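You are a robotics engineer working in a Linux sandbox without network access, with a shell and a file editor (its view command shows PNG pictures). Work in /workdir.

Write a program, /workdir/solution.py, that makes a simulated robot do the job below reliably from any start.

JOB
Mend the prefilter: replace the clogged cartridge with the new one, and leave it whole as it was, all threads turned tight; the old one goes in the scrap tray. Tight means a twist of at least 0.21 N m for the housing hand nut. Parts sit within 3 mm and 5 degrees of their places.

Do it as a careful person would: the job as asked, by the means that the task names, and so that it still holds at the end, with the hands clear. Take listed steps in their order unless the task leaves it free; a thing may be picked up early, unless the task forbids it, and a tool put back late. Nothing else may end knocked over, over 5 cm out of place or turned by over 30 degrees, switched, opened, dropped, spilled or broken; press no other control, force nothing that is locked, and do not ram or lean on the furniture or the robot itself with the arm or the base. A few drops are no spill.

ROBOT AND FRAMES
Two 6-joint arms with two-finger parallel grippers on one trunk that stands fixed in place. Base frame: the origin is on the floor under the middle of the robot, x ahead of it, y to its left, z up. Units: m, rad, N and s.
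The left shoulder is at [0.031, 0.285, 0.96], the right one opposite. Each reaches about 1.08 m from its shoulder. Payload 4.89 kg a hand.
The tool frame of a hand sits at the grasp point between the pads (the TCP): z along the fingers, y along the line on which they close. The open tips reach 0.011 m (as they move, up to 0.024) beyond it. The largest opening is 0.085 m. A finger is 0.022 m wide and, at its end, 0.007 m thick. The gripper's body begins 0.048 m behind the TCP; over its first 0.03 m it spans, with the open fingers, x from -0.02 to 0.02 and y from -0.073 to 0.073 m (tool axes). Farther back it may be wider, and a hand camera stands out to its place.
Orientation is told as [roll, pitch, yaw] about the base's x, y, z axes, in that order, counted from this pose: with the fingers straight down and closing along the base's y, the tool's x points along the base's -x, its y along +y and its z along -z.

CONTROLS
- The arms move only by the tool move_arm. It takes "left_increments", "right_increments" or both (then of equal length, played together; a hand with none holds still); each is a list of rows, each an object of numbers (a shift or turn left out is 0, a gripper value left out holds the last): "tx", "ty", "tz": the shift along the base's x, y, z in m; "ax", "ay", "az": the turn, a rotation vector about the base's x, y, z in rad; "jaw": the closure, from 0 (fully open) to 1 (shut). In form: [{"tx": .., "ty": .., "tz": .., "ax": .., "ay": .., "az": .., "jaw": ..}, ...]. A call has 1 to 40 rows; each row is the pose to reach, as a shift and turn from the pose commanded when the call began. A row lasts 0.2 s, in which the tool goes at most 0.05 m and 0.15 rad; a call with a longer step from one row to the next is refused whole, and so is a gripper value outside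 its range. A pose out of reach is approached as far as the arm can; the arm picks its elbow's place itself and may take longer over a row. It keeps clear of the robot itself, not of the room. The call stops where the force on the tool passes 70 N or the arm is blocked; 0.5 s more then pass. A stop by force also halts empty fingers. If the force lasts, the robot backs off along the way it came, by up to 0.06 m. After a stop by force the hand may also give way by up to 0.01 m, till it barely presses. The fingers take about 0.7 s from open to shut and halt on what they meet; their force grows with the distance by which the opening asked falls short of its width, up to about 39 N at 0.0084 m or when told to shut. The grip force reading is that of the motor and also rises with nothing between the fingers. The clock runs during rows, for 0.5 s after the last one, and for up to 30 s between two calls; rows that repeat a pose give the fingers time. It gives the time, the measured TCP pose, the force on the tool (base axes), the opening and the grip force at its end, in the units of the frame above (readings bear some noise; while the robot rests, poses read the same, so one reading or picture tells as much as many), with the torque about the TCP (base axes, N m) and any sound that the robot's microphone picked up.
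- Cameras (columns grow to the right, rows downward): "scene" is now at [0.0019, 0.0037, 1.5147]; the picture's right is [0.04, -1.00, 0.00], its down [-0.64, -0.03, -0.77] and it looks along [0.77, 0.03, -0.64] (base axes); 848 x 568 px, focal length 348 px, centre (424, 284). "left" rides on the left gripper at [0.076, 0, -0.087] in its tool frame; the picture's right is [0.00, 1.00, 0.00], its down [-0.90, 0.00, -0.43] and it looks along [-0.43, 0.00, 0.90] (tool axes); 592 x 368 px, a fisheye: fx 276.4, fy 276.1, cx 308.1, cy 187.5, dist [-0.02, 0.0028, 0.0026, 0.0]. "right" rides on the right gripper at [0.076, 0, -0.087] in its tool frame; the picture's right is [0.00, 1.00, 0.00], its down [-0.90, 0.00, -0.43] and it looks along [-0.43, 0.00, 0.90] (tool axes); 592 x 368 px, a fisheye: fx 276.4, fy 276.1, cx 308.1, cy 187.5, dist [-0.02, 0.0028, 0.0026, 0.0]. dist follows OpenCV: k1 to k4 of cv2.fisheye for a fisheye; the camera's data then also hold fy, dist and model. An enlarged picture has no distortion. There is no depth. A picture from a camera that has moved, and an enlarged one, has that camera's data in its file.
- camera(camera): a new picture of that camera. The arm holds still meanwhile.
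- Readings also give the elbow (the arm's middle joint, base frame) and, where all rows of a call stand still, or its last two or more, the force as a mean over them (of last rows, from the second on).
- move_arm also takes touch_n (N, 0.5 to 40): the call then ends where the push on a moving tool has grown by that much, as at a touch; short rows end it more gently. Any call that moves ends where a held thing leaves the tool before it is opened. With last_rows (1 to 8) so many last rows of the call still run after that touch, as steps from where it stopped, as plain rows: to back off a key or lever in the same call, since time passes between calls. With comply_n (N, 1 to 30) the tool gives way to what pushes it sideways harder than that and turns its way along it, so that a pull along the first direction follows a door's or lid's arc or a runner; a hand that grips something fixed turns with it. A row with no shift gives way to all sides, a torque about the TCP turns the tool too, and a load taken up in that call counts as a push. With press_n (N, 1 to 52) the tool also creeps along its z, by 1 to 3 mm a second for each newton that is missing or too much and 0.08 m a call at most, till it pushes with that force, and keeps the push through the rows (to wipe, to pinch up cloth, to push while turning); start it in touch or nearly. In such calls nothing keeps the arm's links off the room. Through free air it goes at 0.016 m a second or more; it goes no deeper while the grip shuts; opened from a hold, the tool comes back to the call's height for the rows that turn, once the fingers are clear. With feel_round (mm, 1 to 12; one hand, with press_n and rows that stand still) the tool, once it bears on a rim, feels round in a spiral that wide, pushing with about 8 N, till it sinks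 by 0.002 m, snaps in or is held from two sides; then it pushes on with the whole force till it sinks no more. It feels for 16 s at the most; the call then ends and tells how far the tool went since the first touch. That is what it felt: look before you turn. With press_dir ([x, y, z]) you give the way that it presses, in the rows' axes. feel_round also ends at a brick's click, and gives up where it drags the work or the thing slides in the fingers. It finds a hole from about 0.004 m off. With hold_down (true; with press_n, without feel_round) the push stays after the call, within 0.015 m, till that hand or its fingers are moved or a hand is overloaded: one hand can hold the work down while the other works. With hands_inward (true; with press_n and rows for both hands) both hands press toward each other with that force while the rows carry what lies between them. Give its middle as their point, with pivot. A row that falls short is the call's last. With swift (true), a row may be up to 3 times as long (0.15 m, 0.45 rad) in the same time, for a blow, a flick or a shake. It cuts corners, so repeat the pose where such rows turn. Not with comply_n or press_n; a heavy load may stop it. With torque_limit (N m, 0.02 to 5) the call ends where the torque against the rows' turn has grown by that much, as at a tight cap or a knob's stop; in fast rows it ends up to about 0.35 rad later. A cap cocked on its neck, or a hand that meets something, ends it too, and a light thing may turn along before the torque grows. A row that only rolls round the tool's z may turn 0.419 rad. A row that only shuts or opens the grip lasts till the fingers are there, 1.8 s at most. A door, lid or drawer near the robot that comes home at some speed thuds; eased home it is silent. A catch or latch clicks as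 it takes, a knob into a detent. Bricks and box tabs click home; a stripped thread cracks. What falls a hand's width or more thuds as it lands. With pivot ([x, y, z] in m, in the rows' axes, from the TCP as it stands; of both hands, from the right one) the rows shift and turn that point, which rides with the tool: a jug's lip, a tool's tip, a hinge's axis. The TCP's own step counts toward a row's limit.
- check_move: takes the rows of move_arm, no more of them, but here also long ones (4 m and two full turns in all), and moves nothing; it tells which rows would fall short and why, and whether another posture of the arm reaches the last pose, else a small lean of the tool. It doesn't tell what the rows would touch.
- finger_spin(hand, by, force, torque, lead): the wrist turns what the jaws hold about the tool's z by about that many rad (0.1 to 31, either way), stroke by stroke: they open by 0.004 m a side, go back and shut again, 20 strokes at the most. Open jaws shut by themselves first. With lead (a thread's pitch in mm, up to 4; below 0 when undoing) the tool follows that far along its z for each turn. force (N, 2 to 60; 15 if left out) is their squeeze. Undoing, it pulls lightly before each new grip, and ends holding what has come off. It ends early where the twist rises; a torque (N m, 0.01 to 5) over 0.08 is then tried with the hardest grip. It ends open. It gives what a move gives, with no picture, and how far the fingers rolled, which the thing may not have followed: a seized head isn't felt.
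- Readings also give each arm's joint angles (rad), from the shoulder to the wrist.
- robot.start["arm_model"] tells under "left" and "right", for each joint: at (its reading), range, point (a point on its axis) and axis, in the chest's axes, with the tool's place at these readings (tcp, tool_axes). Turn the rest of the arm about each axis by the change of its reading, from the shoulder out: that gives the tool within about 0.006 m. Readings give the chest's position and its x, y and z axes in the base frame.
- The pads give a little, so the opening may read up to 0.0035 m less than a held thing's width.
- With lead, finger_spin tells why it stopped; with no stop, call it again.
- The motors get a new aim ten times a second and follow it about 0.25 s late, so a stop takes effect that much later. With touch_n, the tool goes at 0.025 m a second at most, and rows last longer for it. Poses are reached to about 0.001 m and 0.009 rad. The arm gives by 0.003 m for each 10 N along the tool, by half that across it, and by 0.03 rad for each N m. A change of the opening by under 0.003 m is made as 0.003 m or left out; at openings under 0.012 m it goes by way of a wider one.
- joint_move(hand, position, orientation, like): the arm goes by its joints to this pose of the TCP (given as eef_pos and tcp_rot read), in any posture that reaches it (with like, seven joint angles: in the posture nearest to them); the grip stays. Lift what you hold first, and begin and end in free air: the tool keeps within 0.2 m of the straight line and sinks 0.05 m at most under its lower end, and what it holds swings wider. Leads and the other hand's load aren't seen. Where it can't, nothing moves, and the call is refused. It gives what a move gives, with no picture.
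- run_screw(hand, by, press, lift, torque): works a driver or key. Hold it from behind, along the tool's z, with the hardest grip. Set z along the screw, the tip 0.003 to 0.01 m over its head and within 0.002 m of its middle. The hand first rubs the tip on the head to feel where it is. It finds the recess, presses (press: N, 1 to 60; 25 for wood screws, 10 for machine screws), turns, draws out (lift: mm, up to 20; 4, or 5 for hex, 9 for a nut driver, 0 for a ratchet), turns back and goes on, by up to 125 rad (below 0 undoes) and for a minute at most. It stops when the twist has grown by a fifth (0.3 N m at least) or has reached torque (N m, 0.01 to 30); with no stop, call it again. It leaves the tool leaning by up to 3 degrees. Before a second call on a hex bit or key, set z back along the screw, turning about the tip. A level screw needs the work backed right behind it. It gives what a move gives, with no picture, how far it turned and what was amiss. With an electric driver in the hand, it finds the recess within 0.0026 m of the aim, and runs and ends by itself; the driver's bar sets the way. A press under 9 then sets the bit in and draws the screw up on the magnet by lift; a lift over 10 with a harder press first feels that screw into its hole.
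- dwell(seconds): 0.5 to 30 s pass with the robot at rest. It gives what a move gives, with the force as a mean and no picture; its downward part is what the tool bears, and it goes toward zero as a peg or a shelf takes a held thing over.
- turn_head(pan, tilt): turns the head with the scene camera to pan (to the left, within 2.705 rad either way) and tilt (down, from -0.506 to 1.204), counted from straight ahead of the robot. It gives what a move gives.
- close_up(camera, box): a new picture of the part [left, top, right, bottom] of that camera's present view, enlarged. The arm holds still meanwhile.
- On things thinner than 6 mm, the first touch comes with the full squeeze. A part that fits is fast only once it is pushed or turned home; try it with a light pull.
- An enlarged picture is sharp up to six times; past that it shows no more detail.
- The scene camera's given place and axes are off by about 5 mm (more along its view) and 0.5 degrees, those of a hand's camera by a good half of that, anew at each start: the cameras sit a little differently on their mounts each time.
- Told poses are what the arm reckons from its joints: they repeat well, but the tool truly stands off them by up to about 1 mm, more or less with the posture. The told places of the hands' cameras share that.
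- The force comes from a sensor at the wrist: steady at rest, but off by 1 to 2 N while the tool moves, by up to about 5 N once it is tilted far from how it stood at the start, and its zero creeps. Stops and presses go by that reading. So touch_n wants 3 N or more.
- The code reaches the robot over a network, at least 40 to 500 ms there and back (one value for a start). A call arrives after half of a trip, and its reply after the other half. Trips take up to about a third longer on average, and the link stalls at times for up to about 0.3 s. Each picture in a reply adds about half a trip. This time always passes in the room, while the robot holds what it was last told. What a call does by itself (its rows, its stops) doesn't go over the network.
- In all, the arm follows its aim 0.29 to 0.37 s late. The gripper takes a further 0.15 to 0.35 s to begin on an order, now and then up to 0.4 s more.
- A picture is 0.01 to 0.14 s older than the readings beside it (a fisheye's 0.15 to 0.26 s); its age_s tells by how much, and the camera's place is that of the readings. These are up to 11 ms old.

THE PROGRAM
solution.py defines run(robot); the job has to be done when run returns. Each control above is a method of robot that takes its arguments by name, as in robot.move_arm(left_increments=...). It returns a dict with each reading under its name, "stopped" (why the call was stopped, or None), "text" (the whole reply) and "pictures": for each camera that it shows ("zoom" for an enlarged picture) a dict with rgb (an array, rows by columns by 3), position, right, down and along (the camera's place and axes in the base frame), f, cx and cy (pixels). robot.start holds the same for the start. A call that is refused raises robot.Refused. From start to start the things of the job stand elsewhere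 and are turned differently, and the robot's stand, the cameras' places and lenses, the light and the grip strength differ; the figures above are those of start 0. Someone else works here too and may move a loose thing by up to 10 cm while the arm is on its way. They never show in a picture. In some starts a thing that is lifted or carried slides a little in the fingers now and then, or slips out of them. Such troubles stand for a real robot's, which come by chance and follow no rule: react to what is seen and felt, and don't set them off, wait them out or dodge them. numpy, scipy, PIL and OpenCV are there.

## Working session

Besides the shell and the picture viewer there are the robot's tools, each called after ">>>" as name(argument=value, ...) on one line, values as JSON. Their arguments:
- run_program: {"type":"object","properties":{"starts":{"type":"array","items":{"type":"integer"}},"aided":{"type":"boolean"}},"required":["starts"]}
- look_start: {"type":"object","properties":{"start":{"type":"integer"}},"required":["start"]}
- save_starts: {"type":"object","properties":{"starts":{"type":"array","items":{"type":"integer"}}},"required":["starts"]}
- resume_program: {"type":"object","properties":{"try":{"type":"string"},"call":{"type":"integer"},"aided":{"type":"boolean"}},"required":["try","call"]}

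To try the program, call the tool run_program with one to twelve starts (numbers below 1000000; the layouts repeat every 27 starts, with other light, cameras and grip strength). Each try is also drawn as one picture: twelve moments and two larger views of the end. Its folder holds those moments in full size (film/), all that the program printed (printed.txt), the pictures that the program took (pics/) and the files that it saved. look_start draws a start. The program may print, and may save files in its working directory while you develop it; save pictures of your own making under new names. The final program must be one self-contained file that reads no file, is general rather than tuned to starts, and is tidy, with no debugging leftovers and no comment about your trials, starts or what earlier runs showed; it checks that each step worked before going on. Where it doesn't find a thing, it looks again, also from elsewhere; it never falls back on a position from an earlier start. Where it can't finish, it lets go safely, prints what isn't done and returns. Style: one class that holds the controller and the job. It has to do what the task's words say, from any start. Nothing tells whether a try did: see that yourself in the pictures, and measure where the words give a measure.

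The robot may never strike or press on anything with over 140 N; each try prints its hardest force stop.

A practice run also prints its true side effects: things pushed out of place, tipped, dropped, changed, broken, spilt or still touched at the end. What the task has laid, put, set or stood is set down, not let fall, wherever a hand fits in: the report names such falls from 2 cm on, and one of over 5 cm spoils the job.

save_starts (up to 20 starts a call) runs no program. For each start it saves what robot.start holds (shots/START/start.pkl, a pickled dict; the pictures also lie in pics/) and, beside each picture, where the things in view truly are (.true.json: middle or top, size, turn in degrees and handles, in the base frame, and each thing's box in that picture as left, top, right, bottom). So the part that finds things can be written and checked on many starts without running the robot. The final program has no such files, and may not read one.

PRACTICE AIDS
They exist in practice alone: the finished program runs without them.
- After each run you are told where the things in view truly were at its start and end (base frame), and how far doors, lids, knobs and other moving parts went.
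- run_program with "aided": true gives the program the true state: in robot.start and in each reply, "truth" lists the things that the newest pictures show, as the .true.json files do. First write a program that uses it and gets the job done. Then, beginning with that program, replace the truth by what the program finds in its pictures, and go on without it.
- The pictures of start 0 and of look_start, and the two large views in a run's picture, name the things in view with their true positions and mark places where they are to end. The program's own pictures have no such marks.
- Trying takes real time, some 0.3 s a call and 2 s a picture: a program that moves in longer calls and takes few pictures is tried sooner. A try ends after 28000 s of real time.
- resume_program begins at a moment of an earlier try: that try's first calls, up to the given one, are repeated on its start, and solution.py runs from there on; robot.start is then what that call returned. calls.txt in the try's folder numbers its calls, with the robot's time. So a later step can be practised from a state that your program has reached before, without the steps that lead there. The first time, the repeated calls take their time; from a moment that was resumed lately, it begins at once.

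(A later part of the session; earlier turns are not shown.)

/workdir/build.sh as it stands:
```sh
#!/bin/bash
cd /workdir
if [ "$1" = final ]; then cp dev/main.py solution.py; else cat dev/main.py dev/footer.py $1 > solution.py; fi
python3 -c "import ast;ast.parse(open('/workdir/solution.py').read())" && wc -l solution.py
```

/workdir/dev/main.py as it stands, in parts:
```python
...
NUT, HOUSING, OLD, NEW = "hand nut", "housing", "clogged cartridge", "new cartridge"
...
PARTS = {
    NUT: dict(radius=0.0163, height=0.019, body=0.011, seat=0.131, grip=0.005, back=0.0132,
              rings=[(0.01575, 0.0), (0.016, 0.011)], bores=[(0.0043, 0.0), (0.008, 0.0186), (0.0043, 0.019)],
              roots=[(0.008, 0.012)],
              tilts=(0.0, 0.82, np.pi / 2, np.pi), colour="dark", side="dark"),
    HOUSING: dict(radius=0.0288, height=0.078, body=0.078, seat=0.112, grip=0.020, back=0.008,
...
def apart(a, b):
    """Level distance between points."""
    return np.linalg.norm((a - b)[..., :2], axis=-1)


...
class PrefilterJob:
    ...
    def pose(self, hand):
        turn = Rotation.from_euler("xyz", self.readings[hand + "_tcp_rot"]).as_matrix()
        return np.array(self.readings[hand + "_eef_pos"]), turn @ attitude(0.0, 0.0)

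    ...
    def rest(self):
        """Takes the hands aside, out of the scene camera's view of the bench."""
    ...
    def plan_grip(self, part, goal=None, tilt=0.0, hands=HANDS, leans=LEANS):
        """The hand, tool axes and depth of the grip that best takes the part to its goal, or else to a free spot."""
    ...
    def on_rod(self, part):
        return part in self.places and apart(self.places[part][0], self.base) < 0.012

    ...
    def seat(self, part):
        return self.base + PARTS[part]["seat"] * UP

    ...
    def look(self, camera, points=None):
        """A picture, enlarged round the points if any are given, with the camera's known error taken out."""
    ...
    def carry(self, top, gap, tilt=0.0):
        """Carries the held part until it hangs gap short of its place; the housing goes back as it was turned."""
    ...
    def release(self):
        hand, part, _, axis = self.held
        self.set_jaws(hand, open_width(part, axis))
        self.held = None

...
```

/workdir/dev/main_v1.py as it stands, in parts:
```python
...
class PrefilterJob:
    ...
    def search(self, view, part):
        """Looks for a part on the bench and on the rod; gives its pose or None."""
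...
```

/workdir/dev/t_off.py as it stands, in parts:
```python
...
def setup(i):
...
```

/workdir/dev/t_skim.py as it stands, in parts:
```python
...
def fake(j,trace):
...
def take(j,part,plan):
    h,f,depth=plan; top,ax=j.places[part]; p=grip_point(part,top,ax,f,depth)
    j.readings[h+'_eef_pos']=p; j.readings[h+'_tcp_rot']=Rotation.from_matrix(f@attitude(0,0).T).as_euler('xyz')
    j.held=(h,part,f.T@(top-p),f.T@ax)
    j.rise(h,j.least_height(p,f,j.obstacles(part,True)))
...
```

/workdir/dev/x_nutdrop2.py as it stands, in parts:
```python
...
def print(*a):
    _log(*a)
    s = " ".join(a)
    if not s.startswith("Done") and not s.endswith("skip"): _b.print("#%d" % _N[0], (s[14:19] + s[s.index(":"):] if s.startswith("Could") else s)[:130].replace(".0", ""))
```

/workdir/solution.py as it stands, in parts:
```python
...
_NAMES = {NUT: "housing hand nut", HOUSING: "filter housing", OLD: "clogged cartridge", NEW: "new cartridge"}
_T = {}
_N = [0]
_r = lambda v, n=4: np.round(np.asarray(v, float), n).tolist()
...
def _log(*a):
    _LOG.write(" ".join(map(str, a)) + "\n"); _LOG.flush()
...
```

>>> run_program(starts=[199,200,196,178,184,187,191,177,180,182,124,127])

```text
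start 199: the program ran to its end; ended at 657 s after 271 calls; force stops 0; side effects: none; picture: runs/051_start199/film.png
truly, at the start (base frame, m): new cartridge middle [0.713, -0.21, 0.772], turned 43.0 degrees; filter housing middle [0.8, -0.11, 0.813], turned -90.0 degrees; housing hand nut middle [0.8, -0.11, 0.861], turned -90.0 degrees; scrap tray inside top [0.782, 0.143, 0.744], turned -5.0 degrees; scrap tray middle [0.782, 0.143, 0.755], turned -95.0 degrees
truly, at the end (base frame, m): new cartridge middle [0.8, -0.11, 0.806], turned 48.0 degrees; filter housing middle [0.801, -0.11, 0.813], turned -92.0 degrees; housing hand nut middle [0.8, -0.11, 0.861], turned 107.0 degrees; clogged cartridge middle [0.785, 0.145, 0.776], turned -74.0 degrees; scrap tray inside top [0.782, 0.143, 0.744], turned -5.0 degrees
#98 Could not yet put the housing aside: the housing has slipped out of the fingers

start 200: the program ran to its end; ended at 590 s after 247 calls; force stops 0; side effects: none; picture: runs/051_start200/film.png
truly, at the start (base frame, m): new cartridge middle [0.725, -0.097, 0.772], turned 163.0 degrees; filter housing middle [0.8, 0.04, 0.813], turned -90.0 degrees; housing hand nut middle [0.8, 0.04, 0.861], turned -90.0 degrees; scrap tray inside top [0.76, 0.211, 0.744], turned 21.0 degrees; scrap tray middle [0.76, 0.211, 0.755], turned -69.0 degrees
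truly, at the end (base frame, m): new cartridge middle [0.8, 0.04, 0.806], turned 175.0 degrees; filter housing middle [0.8, 0.04, 0.813], turned -89.0 degrees; housing hand nut middle [0.8, 0.04, 0.861], turned 105.0 degrees; clogged cartridge middle [0.762, 0.211, 0.776], turned -78.0 degrees; scrap tray inside top [0.76, 0.211, 0.744], turned 21.0 degrees
#171 Could not yet put the housing back: the left camera does not find the housing where it should be

start 196: the program ran to its end; ended at 595 s after 230 calls; force stops 0; side effects: none; picture: runs/051_start196/film.png
truly, at the start (base frame, m): new cartridge middle [0.768, -0.201, 0.772], turned -41.0 degrees; filter housing middle [0.75, -0.06, 0.813], turned -90.0 degrees; housing hand nut middle [0.75, -0.06, 0.861], turned -90.0 degrees; scrap tray inside top [0.743, 0.18, 0.744], turned -32.0 degrees; scrap tray middle [0.743, 0.18, 0.755], turned -122.0 degrees
truly, at the end (base frame, m): new cartridge middle [0.75, -0.06, 0.806], turned -29.0 degrees; filter housing middle [0.751, -0.06, 0.813], turned -89.0 degrees; housing hand nut middle [0.75, -0.06, 0.861], turned 84.0 degrees; clogged cartridge middle [0.747, 0.181, 0.776], turned -73.0 degrees; scrap tray inside top [0.743, 0.18, 0.744], turned -32.0 degrees

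start 178: the program ran to its end; ended at 628 s after 231 calls; force stops 0; side effects: none; picture: runs/051_start178/film.png
truly, at the start (base frame, m): new cartridge middle [0.747, -0.24, 0.772], turned 170.0 degrees; filter housing middle [0.8, -0.06, 0.813], turned -90.0 degrees; housing hand nut middle [0.8, -0.06, 0.861], turned -90.0 degrees; scrap tray inside top [0.803, 0.159, 0.744], turned 2.0 degrees
truly, at the end (base frame, m): new cartridge middle [0.8, -0.06, 0.806], turned -179.0 degrees; filter housing middle [0.8, -0.06, 0.813], turned -89.0 degrees; housing hand nut middle [0.8, -0.06, 0.861], turned 105.0 degrees; clogged cartridge middle [0.805, 0.162, 0.776], turned -79.0 degrees; scrap tray inside top [0.803, 0.159, 0.744], turned 2.0 degrees

start 184: the program ran to its end; ended at 902 s after 352 calls; force stops 0; side effects: none; picture: runs/051_start184/film.png
truly, at the start (base frame, m): new cartridge middle [0.883, -0.163, 0.772], turned 112.0 degrees; filter housing middle [0.75, -0.06, 0.813], turned -90.0 degrees; housing hand nut middle [0.75, -0.06, 0.861], turned -90.0 degrees; scrap tray inside top [0.757, 0.188, 0.744], turned 18.0 degrees; scrap tray middle [0.757, 0.188, 0.755], turned -72.0 degrees
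truly, at the end (base frame, m): new cartridge middle [0.75, -0.06, 0.806], turned 124.0 degrees; filter housing middle [0.75, -0.06, 0.813], turned -36.0 degrees; housing hand nut middle [0.75, -0.06, 0.861], turned 43.0 degrees; clogged cartridge middle [0.76, 0.188, 0.776], turned -78.0 degrees; scrap tray inside top [0.757, 0.188, 0.744], turned 18.0 degrees
#177 Could not yet put the housing back: the housing has slipped out of the fingers

start 187: the program ran to its end; ended at 619 s after 234 calls; force stops 0; side effects: none; picture: runs/051_start187/film.png
truly, at the start (base frame, m): new cartridge middle [0.75, -0.132, 0.772], turned 149.0 degrees; filter housing middle [0.85, 0.04, 0.813], turned -90.0 degrees; housing hand nut middle [0.85, 0.04, 0.861], turned -90.0 degrees; scrap tray inside top [0.826, 0.295, 0.744], turned -8.0 degrees; scrap tray middle [0.826, 0.295, 0.755], turned -98.0 degrees
truly, at the end (base frame, m): new cartridge middle [0.85, 0.04, 0.806], turned 162.0 degrees; filter housing middle [0.851, 0.04, 0.813], turned -90.0 degrees; housing hand nut middle [0.85, 0.04, 0.861], turned 113.0 degrees; clogged cartridge middle [0.831, 0.297, 0.776], turned -72.0 degrees; scrap tray inside top [0.826, 0.295, 0.744], turned -8.0 degrees

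start 191: the program ran to its end; ended at 588 s after 236 calls; force stops 0; side effects: none; picture: runs/051_start191/film.png
truly, at the start (base frame, m): new cartridge middle [0.928, -0.109, 0.772], turned -105.0 degrees; filter housing middle [0.85, 0.09, 0.813], turned -90.0 degrees; housing hand nut middle [0.85, 0.09, 0.861], turned -90.0 degrees; scrap tray inside top [0.933, 0.272, 0.744], turned -4.0 degrees
truly, at the end (base frame, m): new cartridge middle [0.85, 0.09, 0.806], turned -93.0 degrees; filter housing middle [0.85, 0.09, 0.813], turned -89.0 degrees; housing hand nut middle [0.85, 0.09, 0.861], turned 55.0 degrees; clogged cartridge middle [0.933, 0.273, 0.776], turned -74.0 degrees; scrap tray inside top [0.933, 0.272, 0.744], turned -4.0 degrees

start 177: the program ran to its end; ended at 686 s after 293 calls; force stops 0; side effects: none; picture: runs/051_start177/film.png
truly, at the start (base frame, m): new cartridge middle [0.752, -0.152, 0.772], turned 68.0 degrees; filter housing middle [0.8, -0.01, 0.813], turned -90.0 degrees; housing hand nut middle [0.8, -0.01, 0.861], turned -90.0 degrees; scrap tray inside top [0.872, 0.15, 0.744], turned -12.0 degrees
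truly, at the end (base frame, m): new cartridge middle [0.8, -0.01, 0.806], turned 75.0 degrees; filter housing middle [0.8, -0.011, 0.813], turned -89.0 degrees; housing hand nut middle [0.8, -0.01, 0.861], turned 67.0 degrees; clogged cartridge middle [0.875, 0.151, 0.776], turned -78.0 degrees; scrap tray inside top [0.872, 0.15, 0.744], turned -12.0 degrees
#77 Could not yet undo the hand nut and put it aside: the hand nut has slipped out of the fingers

start 180: the program ran to its end; ended at 687 s after 278 calls; force stops 0; side effects: none; picture: runs/051_start180/film.png
truly, at the start (base frame, m): new cartridge middle [0.767, -0.284, 0.772], turned 14.0 degrees; filter housing middle [0.85, -0.06, 0.813], turned -90.0 degrees; housing hand nut middle [0.85, -0.06, 0.861], turned -90.0 degrees; scrap tray inside top [0.848, 0.098, 0.744], turned -7.0 degrees
truly, at the end (base frame, m): new cartridge middle [0.85, -0.06, 0.806], turned 31.0 degrees; filter housing middle [0.851, -0.059, 0.813], turned -84.0 degrees; housing hand nut middle [0.85, -0.06, 0.861], turned 115.0 degrees; clogged cartridge middle [0.855, 0.099, 0.776], turned -83.0 degrees; scrap tray inside top [0.848, 0.098, 0.744], turned -7.0 degrees
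#175 Could not yet put the housing back: the housing has slipped out of the fingers
#220 Could not yet screw the hand nut tight: the hand nut has slipped out of the fingers

start 182: the program ran to its end; ended at 536 s after 232 calls; force stops 0; side effects: none; picture: runs/051_start182/film.png
truly, at the start (base frame, m): new cartridge middle [0.843, -0.211, 0.772], turned -149.0 degrees; filter housing middle [0.85, -0.06, 0.813], turned -90.0 degrees; housing hand nut middle [0.85, -0.06, 0.861], turned -90.0 degrees; scrap tray inside top [0.838, 0.134, 0.744], turned -21.0 degrees
truly, at the end (base frame, m): new cartridge middle [0.85, -0.06, 0.806], turned -126.0 degrees; filter housing middle [0.851, -0.06, 0.813], turned -85.0 degrees; housing hand nut middle [0.85, -0.06, 0.861], turned 113.0 degrees; clogged cartridge middle [0.844, 0.136, 0.776], turned -81.0 degrees; scrap tray inside top [0.838, 0.134, 0.744], turned -21.0 degrees

start 124: the program ran to its end; ended at 743 s after 331 calls; force stops 0; side effects: none; picture: runs/051_start124/film.png
truly, at the start (base frame, m): new cartridge middle [0.747, -0.24, 0.772], turned 170.0 degrees; filter housing middle [0.8, -0.06, 0.813], turned -90.0 degrees; housing hand nut middle [0.8, -0.06, 0.861], turned -90.0 degrees; scrap tray inside top [0.803, 0.159, 0.744], turned 2.0 degrees
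truly, at the end (base frame, m): new cartridge middle [0.8, -0.06, 0.806], turned 176.0 degrees; filter housing middle [0.801, -0.06, 0.813], turned -5.0 degrees; housing hand nut middle [0.8, -0.06, 0.861], turned 119.0 degrees; clogged cartridge middle [0.808, 0.161, 0.776], turned -82.0 degrees; scrap tray inside top [0.803, 0.159, 0.744], turned 2.0 degrees
#96 Could not yet put the housing aside: the housing has slipped out of the fingers
#162 Could not yet fit the new cartridge: the right camera does not find the new cartridge where it should be

start 127: the program ran to its end; ended at 631 s after 269 calls; force stops 0; side effects: none; picture: runs/051_start127/film.png
truly, at the start (base frame, m): new cartridge middle [0.793, -0.267, 0.772], turned -146.0 degrees; filter housing middle [0.8, -0.11, 0.813], turned -90.0 degrees; housing hand nut middle [0.8, -0.11, 0.861], turned -90.0 degrees; scrap tray inside top [0.743, 0.115, 0.744], turned 7.0 degrees; scrap tray middle [0.743, 0.115, 0.755], turned -83.0 degrees
truly, at the end (base frame, m): new cartridge middle [0.8, -0.11, 0.806], turned -115.0 degrees; filter housing middle [0.8, -0.11, 0.813], turned -91.0 degrees; housing hand nut middle [0.8, -0.11, 0.861], turned 111.0 degrees; clogged cartridge middle [0.749, 0.116, 0.776], turned -72.0 degrees; scrap tray inside top [0.743, 0.115, 0.744], turned 7.0 degrees
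#142 Could not yet fit the new cartridge: the right camera does not find the new cartridge where it should be
#162 Could not yet fit the new cartridge: the new cartridge has slipped out of the fingers
```

```bash
cd /workdir && cat > dev/holds.py <<'E'
import glob,re,sys,numpy as np
for f in sorted(glob.glob('runs/%s_*/log.txt'%sys.argv[1])):
    L=open(f).read().split('\n'); out=[]; fm=(0,''); sk=0
    for i,l in enumerate(L):
        m=re.search(r' F(\[.*?\])',l)
        if m:
            F=np.linalg.norm(eval(m[1]))
            if F>fm[0]: fm=(round(F),l.split()[0],l.split()[2])
            if 'skim' in l: sk=max(sk,F)
        if l.startswith('#') and 'inspect_hold' in l:
            best=None
            for k in L[i+1:i+6]:
                q=re.search(r'fit (.*?) \[.*?\] axis (\[.*?\]) q (\S+) moved (\[.*?\])',k)
                if not q: break
                if best is None or float(q[3])>float(best[3]): best=q
            mv=eval(best[4]); z0=4.4 if 'nut' in best[1] else 13.6
            tilt=np.degrees(np.hypot(*eval(best[2])))
            if z0-mv[2]>2 or tilt>3 or float(best[3])<0.6: out.append('%s %s slid %.0f side %.0f tilt %.0f q%s'%(l.split()[0],best[1][:4],z0-mv[2],np.hypot(*mv[:2]),tilt,best[3]))
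    print(f[5:-8],'maxF',fm,'skimF %.0f'%sk,'; '.join(out))
E
python3 dev/holds.py 051; python3 dev/falls.py | grep 051_; grep -h -B1 "nut has slipped" runs/051*/log.txt | grep "^#" | cut -c1-140
```

```text
051_start124 maxF (6, '#59', 'lift>unscrew>sweep') skimF 2 #220 hous slid 2 side 1 tilt 57 q0.76
051_start127 maxF (6, '#47', 'lift>unscrew>sweep') skimF 1 #212 hous slid 16 side 2 tilt 0 q0.84
051_start177 maxF (12, '#178', 'put_on>slide_on>feel_to') skimF 2 
051_start178 maxF (11, '#179', 'put_on>slide_on>feel_to') skimF 1 
051_start180 maxF (5, '#260', 'put_on>screw_down>sweep') skimF 2 
051_start182 maxF (11, '#152', 'put_on>slide_on>feel_to') skimF 2 #149 new  slid 16 side 10 tilt 0 q0.73
051_start184 maxF (6, '#57', 'lift>unscrew>sweep') skimF 3 #125 clog slid 16 side 1 tilt 1 q0.80; #207 hous slid 1 side 1 tilt 57 q0.75; #297 hand slid 0 side 0 tilt 4 q0.80
051_start187 maxF (6, '#46', 'lift>unscrew>sweep') skimF 1 
051_start191 maxF (12, '#183', 'put_on>slide_on>feel_to') skimF 2 
051_start196 maxF (6, '#60', 'lift>unscrew>sweep') skimF 1 
051_start199 maxF (12, '#186', 'put_on>slide_on>feel_to') skimF 2 #183 new  slid 28 side 3 tilt 1 q0.75
051_start200 maxF (12, '#158', 'put_on>slide_on>feel_to') skimF 1 
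housing 051_start124 real carry>skim>follow [61, -203, 101] ([124, -152, 29], 90)
housing 051_start180 real carry>skim>follow [59, -170, 118] ([54, -194, 78], 0)
housing 051_start184 real carry>skim>follow [57, -105, 119] ([124, -107, 29], 87)
housing 051_start199 real rise>go>follow [0, 0, 186] ([0, 1, 112], 0)
new cartridge 051_start127 real carry>skim>follow [62, -114, 74] ([21, -125, 64], 0)
#77 184.2 carry>skim>follow R p[0.8665,-0.1854,0.8011] r[0.005,-0.009,0.075] F[0.0,0.5,0.6] Tz0.02 w0.0 STOP stopped in row 21 (right hand):
#220 496.9 carry>skim>follow R p[0.9126,-0.1749,0.7976] r[0.0,0.0,0.213] F[-0.8,0.1,1.7] Tz-0.01 w0.0 STOP stopped in row 8 (right hand): th
```

```bash
cd /workdir && cp dev/main.py dev/main_v15.py && cat > dev/x_drop3.py <<'E'


def _inject(job, rng):
    left = {(HOUSING, "out"): 1, (OLD, "out"): 1, (NEW, "back"): 2, (HOUSING, "back"): 1, (NUT, "back"): 1}
    play = job.play
    def play2(hand, steps, first=(), **options):
        names = [f.name for f in _tb.extract_stack()]
        if not (job.held and "skim" in names and len(steps) > 12):
            return play(hand, steps, first, **options)
        part, here = job.held[1], job.pose(hand)[0]
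        kind = "back" if job.on_rod(part) else "out"
        r = apart(here + np.asarray(steps)[:, :3], job.base)
        ks = np.nonzero((r > 0.004) & (r < 0.12))[0]
        if "stand_up" in names or not len(ks) or not left.get((part, kind)):
            return play(hand, steps, first, **options)
        left[part, kind] -= 1
        k = int(rng.choice(ks))
        play(hand, [*steps[:k + 1]][:40], first, **options)
        at = job.pose(hand)[0] - job.base
        job.release(); job.upset.add(part)
        job.rest(); _T.pop(_NAMES[part], None); job.look("scene")
        t = _T.get(_NAMES[part])
        _log("TEST DROP %s row" % part)
        raise RuntimeError("DROP %s -> %s" % (_r(at * 1e3, 0), t and (_r((np.array(t["centre"]) - job.base) * 1e3, 0), t.get("tilt"))))
    job.play = play2
def run(robot):
    job = PrefilterJob(robot)
    _inject(job, np.random.default_rng(int(abs(robot.start["left_eef_pos"][0]) * 1e4 + abs(robot.start["right_eef_pos"][1]) * 1e7)))
    survey, unseen = job.survey, {p: 0 for p in PARTS}
    def survey2(part):
        if unseen[part] >= 2:
            raise RuntimeError("skip")
        try:
            survey(part); unseen[part] = 0
        except RuntimeError:
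            unseen[part] += 1; raise
    job.survey = survey2
    job.run()
def print(*a):
    _log(*a)
    s = " ".join(a)
    if not s.startswith("Done") and not s.endswith("skip"): _b.print("#%d" % _N[0], (s[14:27] + s[s.index(":"):] if s.startswith("Could") else s)[:130].replace(".0", ""))
E
./build.sh dev/x_drop3.py && cd /tmp && python3 - <<'E'
import sys; sys.argv=['x','99','1']; sys.path[:0]=['/workdir/dev','/workdir']
import os; os.chdir('/workdir')
exec(open('/workdir/dev/t_skim.py').read())
j0,o,c=setup(3)
os.chdir('/tmp')
import solution as S
j=S.PrefilterJob(j0.robot); j.__dict__.update(j0.__dict__); T=[]; fake(j,T)
j.call=lambda control,**a:(j.readings.update(getattr(j.robot,control)(**a)) or j.readings)
S._inject(j,np.random.default_rng(1))
take(j,NEW,j.plan_grip(NEW,j.seat(NEW)))
try: j.carry(j.seat(NEW),0.13)
except RuntimeError as e: print(e)
E
```

```text
1394 solution.pyTraceback (most recent call last):
  File "<stdin>", line 10, in <module>
  File "<string>", line 18, in take
TypeError: cannot unpack non-iterable NoneType object
```

```bash
cd /tmp && python3 - <<'E'
import sys; sys.argv=['x','99','1']; sys.path[:0]=['/workdir/dev','/workdir']
import os; os.chdir('/workdir')
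exec(open('/workdir/dev/t_skim.py').read())
j0,o,c=setup(3)
os.chdir('/tmp')
import solution as S
j=S.PrefilterJob(j0.robot); j.__dict__.update(j0.__dict__); T=[]; fake(j,T)
j.places={NEW:j.places[NEW]}
j.call=lambda control,**a:(j.readings.update(getattr(j.robot,control)(**a)) or j.readings)
S._inject(j,np.random.default_rng(1))
take(j,NEW,j.plan_grip(NEW,j.seat(NEW)))
try: j.carry(j.seat(NEW),0.13)
except RuntimeError as e: print(e)
E
```

```text
DROP [29.0, -105.0, 119.0] -> None
```

>>> run_program(starts=[64,65,66,67,68,69,70,71,72,73,74,75], aided=true)

```text
start 64: the program ran to its end; ended at 1204 s after 627 calls; force stops 0; side effects: none; picture: runs/052_start64/film.png
truly, at the start (base frame, m): new cartridge middle [0.713, -0.21, 0.772], turned 43.0 degrees; filter housing middle [0.8, -0.11, 0.813], turned -90.0 degrees; housing hand nut middle [0.8, -0.11, 0.861], turned -90.0 degrees; scrap tray inside top [0.782, 0.143, 0.744], turned -5.0 degrees
truly, at the end (base frame, m): new cartridge middle [0.8, -0.11, 0.806], turned -18.0 degrees; filter housing middle [0.8, -0.11, 0.813], turned 111.0 degrees; housing hand nut middle [0.8, -0.11, 0.861], turned -60.0 degrees; clogged cartridge middle [0.784, 0.145, 0.765], turned 78.0 degrees; scrap tray inside top [0.782, 0.143, 0.744], turned -5.0 degrees
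#100 put the housi: DROP [45, -84, 137] -> ([44, -88, 39], 0)
#135 put the clogg: DROP [32, 60, 164] -> ([73, 137, 21], 90)
#210 fit the new c: DROP [-46, -105, 105] -> ([-90, -83, 21], 90)
#280 fit the new c: DROP [24, -45, 192] -> ([-7, -115, 21], 90)
#470 put the housi: DROP [48, -89, 129] -> ([3, -161, 29], 90)
#565 screw the han: DROP [5, -7, 171] -> ([112, -58, 9], 0)

start 65: the program ran to its end; ended at 2617 s after 1280 calls; force stops 0; side effects: none; picture: runs/052_start65/film.png
truly, at the start (base frame, m): new cartridge middle [0.725, -0.097, 0.772], turned 163.0 degrees; filter housing middle [0.8, 0.04, 0.813], turned -90.0 degrees; housing hand nut middle [0.8, 0.04, 0.861], turned -90.0 degrees; scrap tray inside top [0.76, 0.211, 0.744], turned 21.0 degrees; scrap tray middle [0.76, 0.211, 0.755], turned -69.0 degrees
truly, at the end (base frame, m): filter housing middle [0.8, 0.04, 0.813], turned -45.0 degrees; housing hand nut middle [0.8, 0.04, 0.861], turned -10.0 degrees; clogged cartridge middle [0.765, 0.214, 0.765], turned -96.0 degrees; scrap tray inside top [0.76, 0.212, 0.744], turned 21.0 degrees
#73 undo the hand: the hand nut has slipped out of the fingers
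#115 put the housi: DROP [45, 82, 139] -> None
#161 put the clogg: DROP [3, 7, 216] -> None
#213 put the clogg: the check afterwards failed
#309 fit the new c: DROP [2, -24, 216] -> None
#349 fit the new c: the new cartridge has slipped out of the fingers
#439 fit the new c: DROP [24, -44, 194] -> None
#822 put the housi: DROP [39, 71, 165] -> None
#1076 screw the han: DROP [51, 93, 91] -> ([95, 123, 10], 180)
#1100 screw the han: the left camera does not find the hand nut where it should be

start 66: the program ran to its end; ended at 1708 s after 740 calls; force stops 0; side effects: cf bell was dropped, not set down; cf old was dropped, not set down; picture: runs/052_start66/film.png
truly, at the start (base frame, m): new cartridge middle [0.835, -0.255, 0.772], turned -156.0 degrees; filter housing middle [0.8, -0.06, 0.813], turned -90.0 degrees; housing hand nut middle [0.8, -0.06, 0.861], turned -90.0 degrees; scrap tray inside top [0.811, 0.125, 0.744], turned 19.0 degrees; scrap tray middle [0.811, 0.125, 0.755], turned -71.0 degrees
truly, at the end (base frame, m): new cartridge middle [0.8, -0.06, 0.806], turned 150.0 degrees; filter housing middle [0.8, -0.06, 0.813], turned -93.0 degrees; housing hand nut middle [0.8, -0.06, 0.861], turned 160.0 degrees; clogged cartridge middle [0.815, 0.12, 0.765], turned 60.0 degrees; scrap tray inside top [0.811, 0.125, 0.744], turned 19.0 degrees
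#99 put the housi: DROP [23, -42, 226] -> ([127, -77, 29], 90)
#135 put the clogg: DROP [26, 50, 181] -> ([87, 30, 21], 90)
#226 fit the new c: DROP [33, -61, 157] -> ([19, -185, 21], 90)
#305 fit the new c: DROP [48, -88, 107] -> ([48, -91, 32], 0)
#441 put the housi: DROP [27, -51, 207] -> ([69, -449, 29], 90)
#567 screw the han: DROP [42, -78, 114] -> None

start 67: the program ran to its end; ended at 2081 s after 880 calls; force stops 0; side effects: none; picture: runs/052_start67/film.png
truly, at the start (base frame, m): new cartridge middle [0.832, -0.042, 0.772], turned 168.0 degrees; filter housing middle [0.85, 0.09, 0.813], turned -90.0 degrees; housing hand nut middle [0.85, 0.09, 0.861], turned -90.0 degrees; scrap tray inside top [0.827, 0.328, 0.744], turned 13.0 degrees; scrap tray middle [0.827, 0.328, 0.755], turned -77.0 degrees
truly, at the end (base frame, m): new cartridge middle [0.85, 0.09, 0.806], turned 30.0 degrees; filter housing middle [0.85, 0.089, 0.813], turned 168.0 degrees; housing hand nut middle [0.85, 0.09, 0.861], turned -126.0 degrees; clogged cartridge middle [0.831, 0.33, 0.765], turned 90.0 degrees; scrap tray inside top [0.826, 0.329, 0.744], turned 13.0 degrees
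#103 put the housi: DROP [23, 44, 223] -> ([33, 112, 28], 90)
#148 put the clogg: DROP [39, 73, 146] -> ([63, 51, 20], 90)
#210 put the clogg: the check afterwards failed
#243 put the clogg: the left hand meets something on its way down
#271 put the clogg: the left hand meets something on its way down
#300 put the clogg: the left hand meets something on its way down
#328 put the clogg: the left hand meets something on its way down
#401 fit the new c: DROP [5, -75, 148] -> ([81, -283, 20], 90)
#473 fit the new c: DROP [20, -39, 206] -> ([134, -235, 20], 90)
#643 put the housi: DROP [50, 93, 149] -> ([46, 127, 28], 90)
#740 screw the han: DROP [26, 49, 155] -> ([-2, 111, 14], 90)

start 68: the program ran to its end; ended at 1648 s after 807 calls; force stops 0; side effects: cf bell was dropped, not set down; cf old was dropped, not set down; picture: runs/052_start68/film.png
truly, at the start (base frame, m): new cartridge middle [0.705, -0.239, 0.772], turned -37.0 degrees; filter housing middle [0.8, -0.11, 0.813], turned -90.0 degrees; housing hand nut middle [0.8, -0.11, 0.861], turned -90.0 degrees; scrap tray inside top [0.804, 0.079, 0.744], turned -26.0 degrees; scrap tray middle [0.804, 0.079, 0.755], turned -116.0 degrees
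truly, at the end (base frame, m): new cartridge middle [0.8, -0.11, 0.806], turned 138.0 degrees; filter housing middle [0.801, -0.11, 0.813], turned -21.0 degrees; housing hand nut middle [0.8, -0.11, 0.861], turned 106.0 degrees; clogged cartridge middle [0.807, 0.081, 0.765], turned 72.0 degrees; scrap tray inside top [0.803, 0.08, 0.744], turned -26.0 degrees
#100 put the housi: DROP [24, -44, 222] -> ([29, -411, 28], 90)
#138 put the clogg: DROP [20, 40, 204] -> ([157, 118, 20], 90)
#203 fit the new c: the right camera does not find the new cartridge where it should be
#236 fit the new c: DROP [31, -56, 164] -> ([-54, -100, 20], 90)
#315 fit the new c: DROP [32, -60, 159] -> ([-11, -210, 20], 90)
#533 put the housi: DROP [24, -43, 224] -> ([200, -213, 28], 90)
#650 screw the han: DROP [34, -64, 143] -> ([34, -345, 9], 180)

start 69: the program ran to its end; ended at 1367 s after 695 calls; force stops 0; side effects: none; picture: runs/052_start69/film.png
truly, at the start (base frame, m): new cartridge middle [0.752, -0.152, 0.772], turned 68.0 degrees; filter housing middle [0.8, -0.01, 0.813], turned -90.0 degrees; housing hand nut middle [0.8, -0.01, 0.861], turned -90.0 degrees; scrap tray inside top [0.872, 0.15, 0.744], turned -12.0 degrees
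truly, at the end (base frame, m): new cartridge middle [0.8, -0.01, 0.806], turned -145.0 degrees; filter housing middle [0.801, -0.01, 0.813], turned -52.0 degrees; housing hand nut middle [0.809, -0.021, 0.866], turned 85.0 degrees; clogged cartridge middle [0.875, 0.153, 0.765], turned 12.0 degrees; scrap tray inside top [0.872, 0.151, 0.744], turned -12.0 degrees
#101 put the housi: DROP [45, -84, 137] -> ([70, -84, 39], 0)
#135 put the clogg: DROP [39, 71, 140] -> ([94, 16, 21], 90)
#216 fit the new c: DROP [40, -76, 167] -> ([-61, -129, 21], 90)
#294 fit the new c: DROP [24, -45, 192] -> ([-25, -136, 21], 90)
#406 put the housi: DROP [59, -59, 156] -> ([122, -157, 29], 90)
#534 screw the han: DROP [4, -7, 169] -> ([9, -11, 126], 71)
#613 screw the han: the hand nut is not to be seen
#695 screw the han: the hand nut is not to be seen
#695 Not done: screw the hand nut tight

start 70: the program ran to its end; ended at 1541 s after 712 calls; force stops 0; side effects: none; picture: runs/052_start70/film.png
truly, at the start (base frame, m): new cartridge middle [0.747, -0.24, 0.772], turned 170.0 degrees; filter housing middle [0.8, -0.06, 0.813], turned -90.0 degrees; housing hand nut middle [0.8, -0.06, 0.861], turned -90.0 degrees; scrap tray inside top [0.803, 0.159, 0.744], turned 2.0 degrees
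truly, at the end (base frame, m): new cartridge middle [0.8, -0.06, 0.806], turned 18.0 degrees; filter housing middle [0.801, -0.06, 0.813], turned 172.0 degrees; housing hand nut middle [0.8, -0.06, 0.861], turned -88.0 degrees; clogged cartridge middle [0.809, 0.174, 0.765], turned 119.0 degrees; scrap tray inside top [0.799, 0.16, 0.744], turned 3.0 degrees
#102 put the housi: DROP [25, -47, 216] -> ([50, -271, 29], 90)
#139 put the clogg: DROP [45, 82, 125] -> ([83, 110, 21], 90)
#213 fit the new c: DROP [11, -20, 215] -> ([-71, -155, 21], 90)
#243 fit the new c: the new cartridge has slipped out of the fingers
#312 fit the new c: the new cartridge has slipped out of the fingers
#350 fit the new c: DROP [19, -36, 213] -> ([19, -107, 22], 90)
#493 put the housi: the housing has slipped out of the fingers
#524 put the housi: the housing does not come to rest where it should
#589 screw the han: DROP [46, -69, 122] -> ([91, -116, 10], 180)

start 71: the program ran to its end; ended at 1452 s after 680 calls; force stops 0; side effects: cf old on the floor; cf old was dropped, not set down; picture: runs/052_start71/film.png
truly, at the start (base frame, m): new cartridge middle [0.908, -0.075, 0.772], turned -90.0 degrees; filter housing middle [0.85, 0.04, 0.813], turned -90.0 degrees; housing hand nut middle [0.85, 0.04, 0.861], turned -90.0 degrees; scrap tray inside top [0.859, 0.23, 0.744], turned -31.0 degrees; scrap tray middle [0.859, 0.23, 0.755], turned -121.0 degrees
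truly, at the end (base frame, m): new cartridge middle [0.85, 0.04, 0.806], turned -54.0 degrees; filter housing middle [0.85, 0.041, 0.813], turned 143.0 degrees; housing hand nut middle [0.85, 0.04, 0.861], turned -102.0 degrees; clogged cartridge middle [0.644, 0.502, 0.021], turned -78.0 degrees; scrap tray inside top [0.859, 0.23, 0.744], turned -31.0 degrees
#101 put the housi: DROP [-59, -78, 119] -> ([-68, -99, 29], 90)
#137 put the clogg: DROP [12, 22, 216] -> ([-206, 461, -719], 90)
#164 put the clogg: the clogged cartridge is not to be seen
#191 put the clogg: the clogged cartridge is not to be seen
#215 fit the new c: DROP [6, -15, 216] -> ([135, -222, 21], 90)
#283 fit the new c: DROP [44, -82, 126] -> ([4, -135, 21], 90)
#439 put the housi: DROP [37, -69, 169] -> None
#540 screw the han: DROP [4, 7, 170] -> None
#680 Not done: put the clogged cartridge in the scrap tray

start 72: the program ran to its end; ended at 1237 s after 710 calls; force stops 0; side effects: none; picture: runs/052_start72/film.png
truly, at the start (base frame, m): new cartridge middle [0.767, -0.284, 0.772], turned 14.0 degrees; filter housing middle [0.85, -0.06, 0.813], turned -90.0 degrees; housing hand nut middle [0.85, -0.06, 0.861], turned -90.0 degrees; scrap tray inside top [0.848, 0.098, 0.744], turned -7.0 degrees
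truly, at the end (base frame, m): new cartridge middle [0.86, -0.212, 0.761], turned -54.0 degrees; filter housing middle [0.852, -0.06, 0.832], turned -53.0 degrees; housing hand nut middle [0.914, 0.294, 0.752], turned 65.0 degrees; clogged cartridge middle [0.85, -0.06, 0.806], turned -76.0 degrees; scrap tray inside top [0.848, 0.098, 0.744], turned -7.0 degrees
#101 put the housi: DROP [3, -7, 228] -> ([13, -26, 123], 45)
#150 put the housi: the housing is not to be seen
#199 put the housi: the housing is not to be seen
#220 put the clogg: the left camera does not find the clogged cartridge where it should be
#241 put the clogg: the right hand meets something on its way down
#273 put the clogg: the clogged cartridge is not to be seen
#306 put the clogg: the clogged cartridge is not to be seen
#329 fit the new c: the new cartridge has slipped out of the fingers
#401 fit the new c: the new cartridge has slipped out of the fingers
#477 fit the new c: DROP [19, -36, 213] -> ([101, -183, 21], 90)
#509 fit the new c: the new cartridge has slipped out of the fingers
#510 fit the new c: the right arm was stopped: stopped in row 1 (right hand): the held thing left the tool; the commanded pose is now t
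#548 fit the new c: the new cartridge has slipped out of the fingers
#652 fit the new c: the new cartridge is not to be seen
#710 fit the new c: the new cartridge is not to be seen
#710 Not done: put the housing aside; put the clogged cartridge in the scrap tray; fit the new cartridge; put the housing back; screw t

start 73: the program ran to its end; ended at 1113 s after 524 calls; force stops 0; side effects: none; picture: runs/052_start73/film.png
truly, at the start (base frame, m): new cartridge middle [0.793, -0.267, 0.772], turned -146.0 degrees; filter housing middle [0.8, -0.11, 0.813], turned -90.0 degrees; housing hand nut middle [0.8, -0.11, 0.861], turned -90.0 degrees; scrap tray inside top [0.743, 0.115, 0.744], turned 7.0 degrees; scrap tray middle [0.743, 0.115, 0.755], turned -83.0 degrees
truly, at the end (base frame, m): new cartridge middle [0.8, -0.109, 0.806], turned 131.0 degrees; filter housing middle [1.256, -0.723, 0.769], turned 135.0 degrees; housing hand nut middle [0.814, -0.371, 0.749], turned 100.0 degrees; clogged cartridge middle [0.749, 0.116, 0.765], turned -108.0 degrees; scrap tray inside top [0.743, 0.115, 0.744], turned 7.0 degrees
#100 put the housi: DROP [28, -51, 208] -> ([456, -613, 28], 90)
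#118 put the housi: the housing is not to be seen
#136 put the housi: the housing is not to be seen
#156 put the clogg: DROP [19, 36, 216] -> ([48, 107, 20], 90)
#211 fit the new c: DROP [4, -5, 217] -> ([102, -22, 20], 90)
#268 fit the new c: the new cartridge has slipped out of the fingers
#338 fit the new c: DROP [45, -77, 120] -> ([33, -119, 20], 90)
#364 fit the new c: the new cartridge has slipped out of the fingers
#488 fit the new c: the new cartridge has slipped out of the fingers
#524 Not done: put the housing aside; put the housing back; screw the hand nut tight

start 74: the program ran to its end; ended at 1640 s after 833 calls; force stops 0; side effects: none; picture: runs/052_start74/film.png
truly, at the start (base frame, m): new cartridge middle [0.843, -0.211, 0.772], turned -149.0 degrees; filter housing middle [0.85, -0.06, 0.813], turned -90.0 degrees; housing hand nut middle [0.85, -0.06, 0.861], turned -90.0 degrees; scrap tray inside top [0.838, 0.134, 0.744], turned -21.0 degrees
truly, at the end (base frame, m): new cartridge middle [0.85, -0.06, 0.806], turned 77.0 degrees; filter housing middle [0.85, -0.061, 0.813], turned -89.0 degrees; housing hand nut middle [0.85, -0.06, 0.861], turned -80.0 degrees; clogged cartridge middle [0.742, -0.072, 0.768], turned -144.0 degrees; scrap tray inside top [0.734, -0.072, 0.746], turned 90.0 degrees
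#100 put the housi: DROP [38, -71, 165] -> ([76, -223, 39], 180)
#133 put the clogg: DROP [45, 83, 126] -> ([57, 130, 21], 90)
#165 put the clogg: the clogged cartridge is not in the fingers
#171 put the clogg: the clogged cartridge is not in the fingers
#191 put the clogg: the right hand meets something on its way down
#226 put the clogg: the clogged cartridge does not come to rest where it should
#231 put the clogg: the clogged cartridge does not come to rest where it should
#236 put the clogg: the clogged cartridge does not come to rest where it should
#311 fit the new c: DROP [40, -76, 132] -> ([30, -157, 21], 90)
#457 fit the new c: DROP [18, -35, 215] -> ([25, -147, 21], 90)
#555 fit the new c: the right camera does not find the new cartridge where it should be
#689 put the housi: DROP [50, -92, 129] -> ([50, -91, 39], 0)
#745 screw the han: DROP [30, -54, 149] -> ([-31, -469, 9], 0)

start 75: the program ran to its end; ended at 2093 s after 859 calls; force stops 0; side effects: cf bell was dropped, not set down; cf old was dropped, not set down; cf new was dropped, not set down; picture: runs/052_start75/film.png
truly, at the start (base frame, m): new cartridge middle [0.887, -0.226, 0.772], turned -26.0 degrees; filter housing middle [0.85, 0.04, 0.813], turned -90.0 degrees; housing hand nut middle [0.85, 0.04, 0.861], turned -90.0 degrees; scrap tray inside top [0.795, 0.281, 0.744], turned 7.0 degrees; scrap tray middle [0.795, 0.281, 0.755], turned -83.0 degrees
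truly, at the end (base frame, m): new cartridge middle [0.85, 0.04, 0.806], turned -85.0 degrees; filter housing middle [0.85, 0.04, 0.813], turned 162.0 degrees; housing hand nut middle [0.85, 0.04, 0.861], turned 38.0 degrees; clogged cartridge middle [0.803, 0.282, 0.765], turned 90.0 degrees; scrap tray inside top [0.795, 0.281, 0.744], turned 6.0 degrees
#102 put the housi: DROP [22, 43, 227] -> ([45, 125, 39], 180)
#135 put the clogg: DROP [19, 36, 213] -> ([65, 123, 21], 90)
#175 put the clogg: the check afterwards failed
#246 fit the new c: DROP [2, -7, 215] -> None
#356 fit the new c: DROP [17, -35, 215] -> ([58, -143, 21], 90)
#603 put the housi: DROP [24, 46, 218] -> ([52, 195, 39], 180)
#763 screw the han: DROP [32, 66, 138] -> ([42, 100, 12], 47)
```

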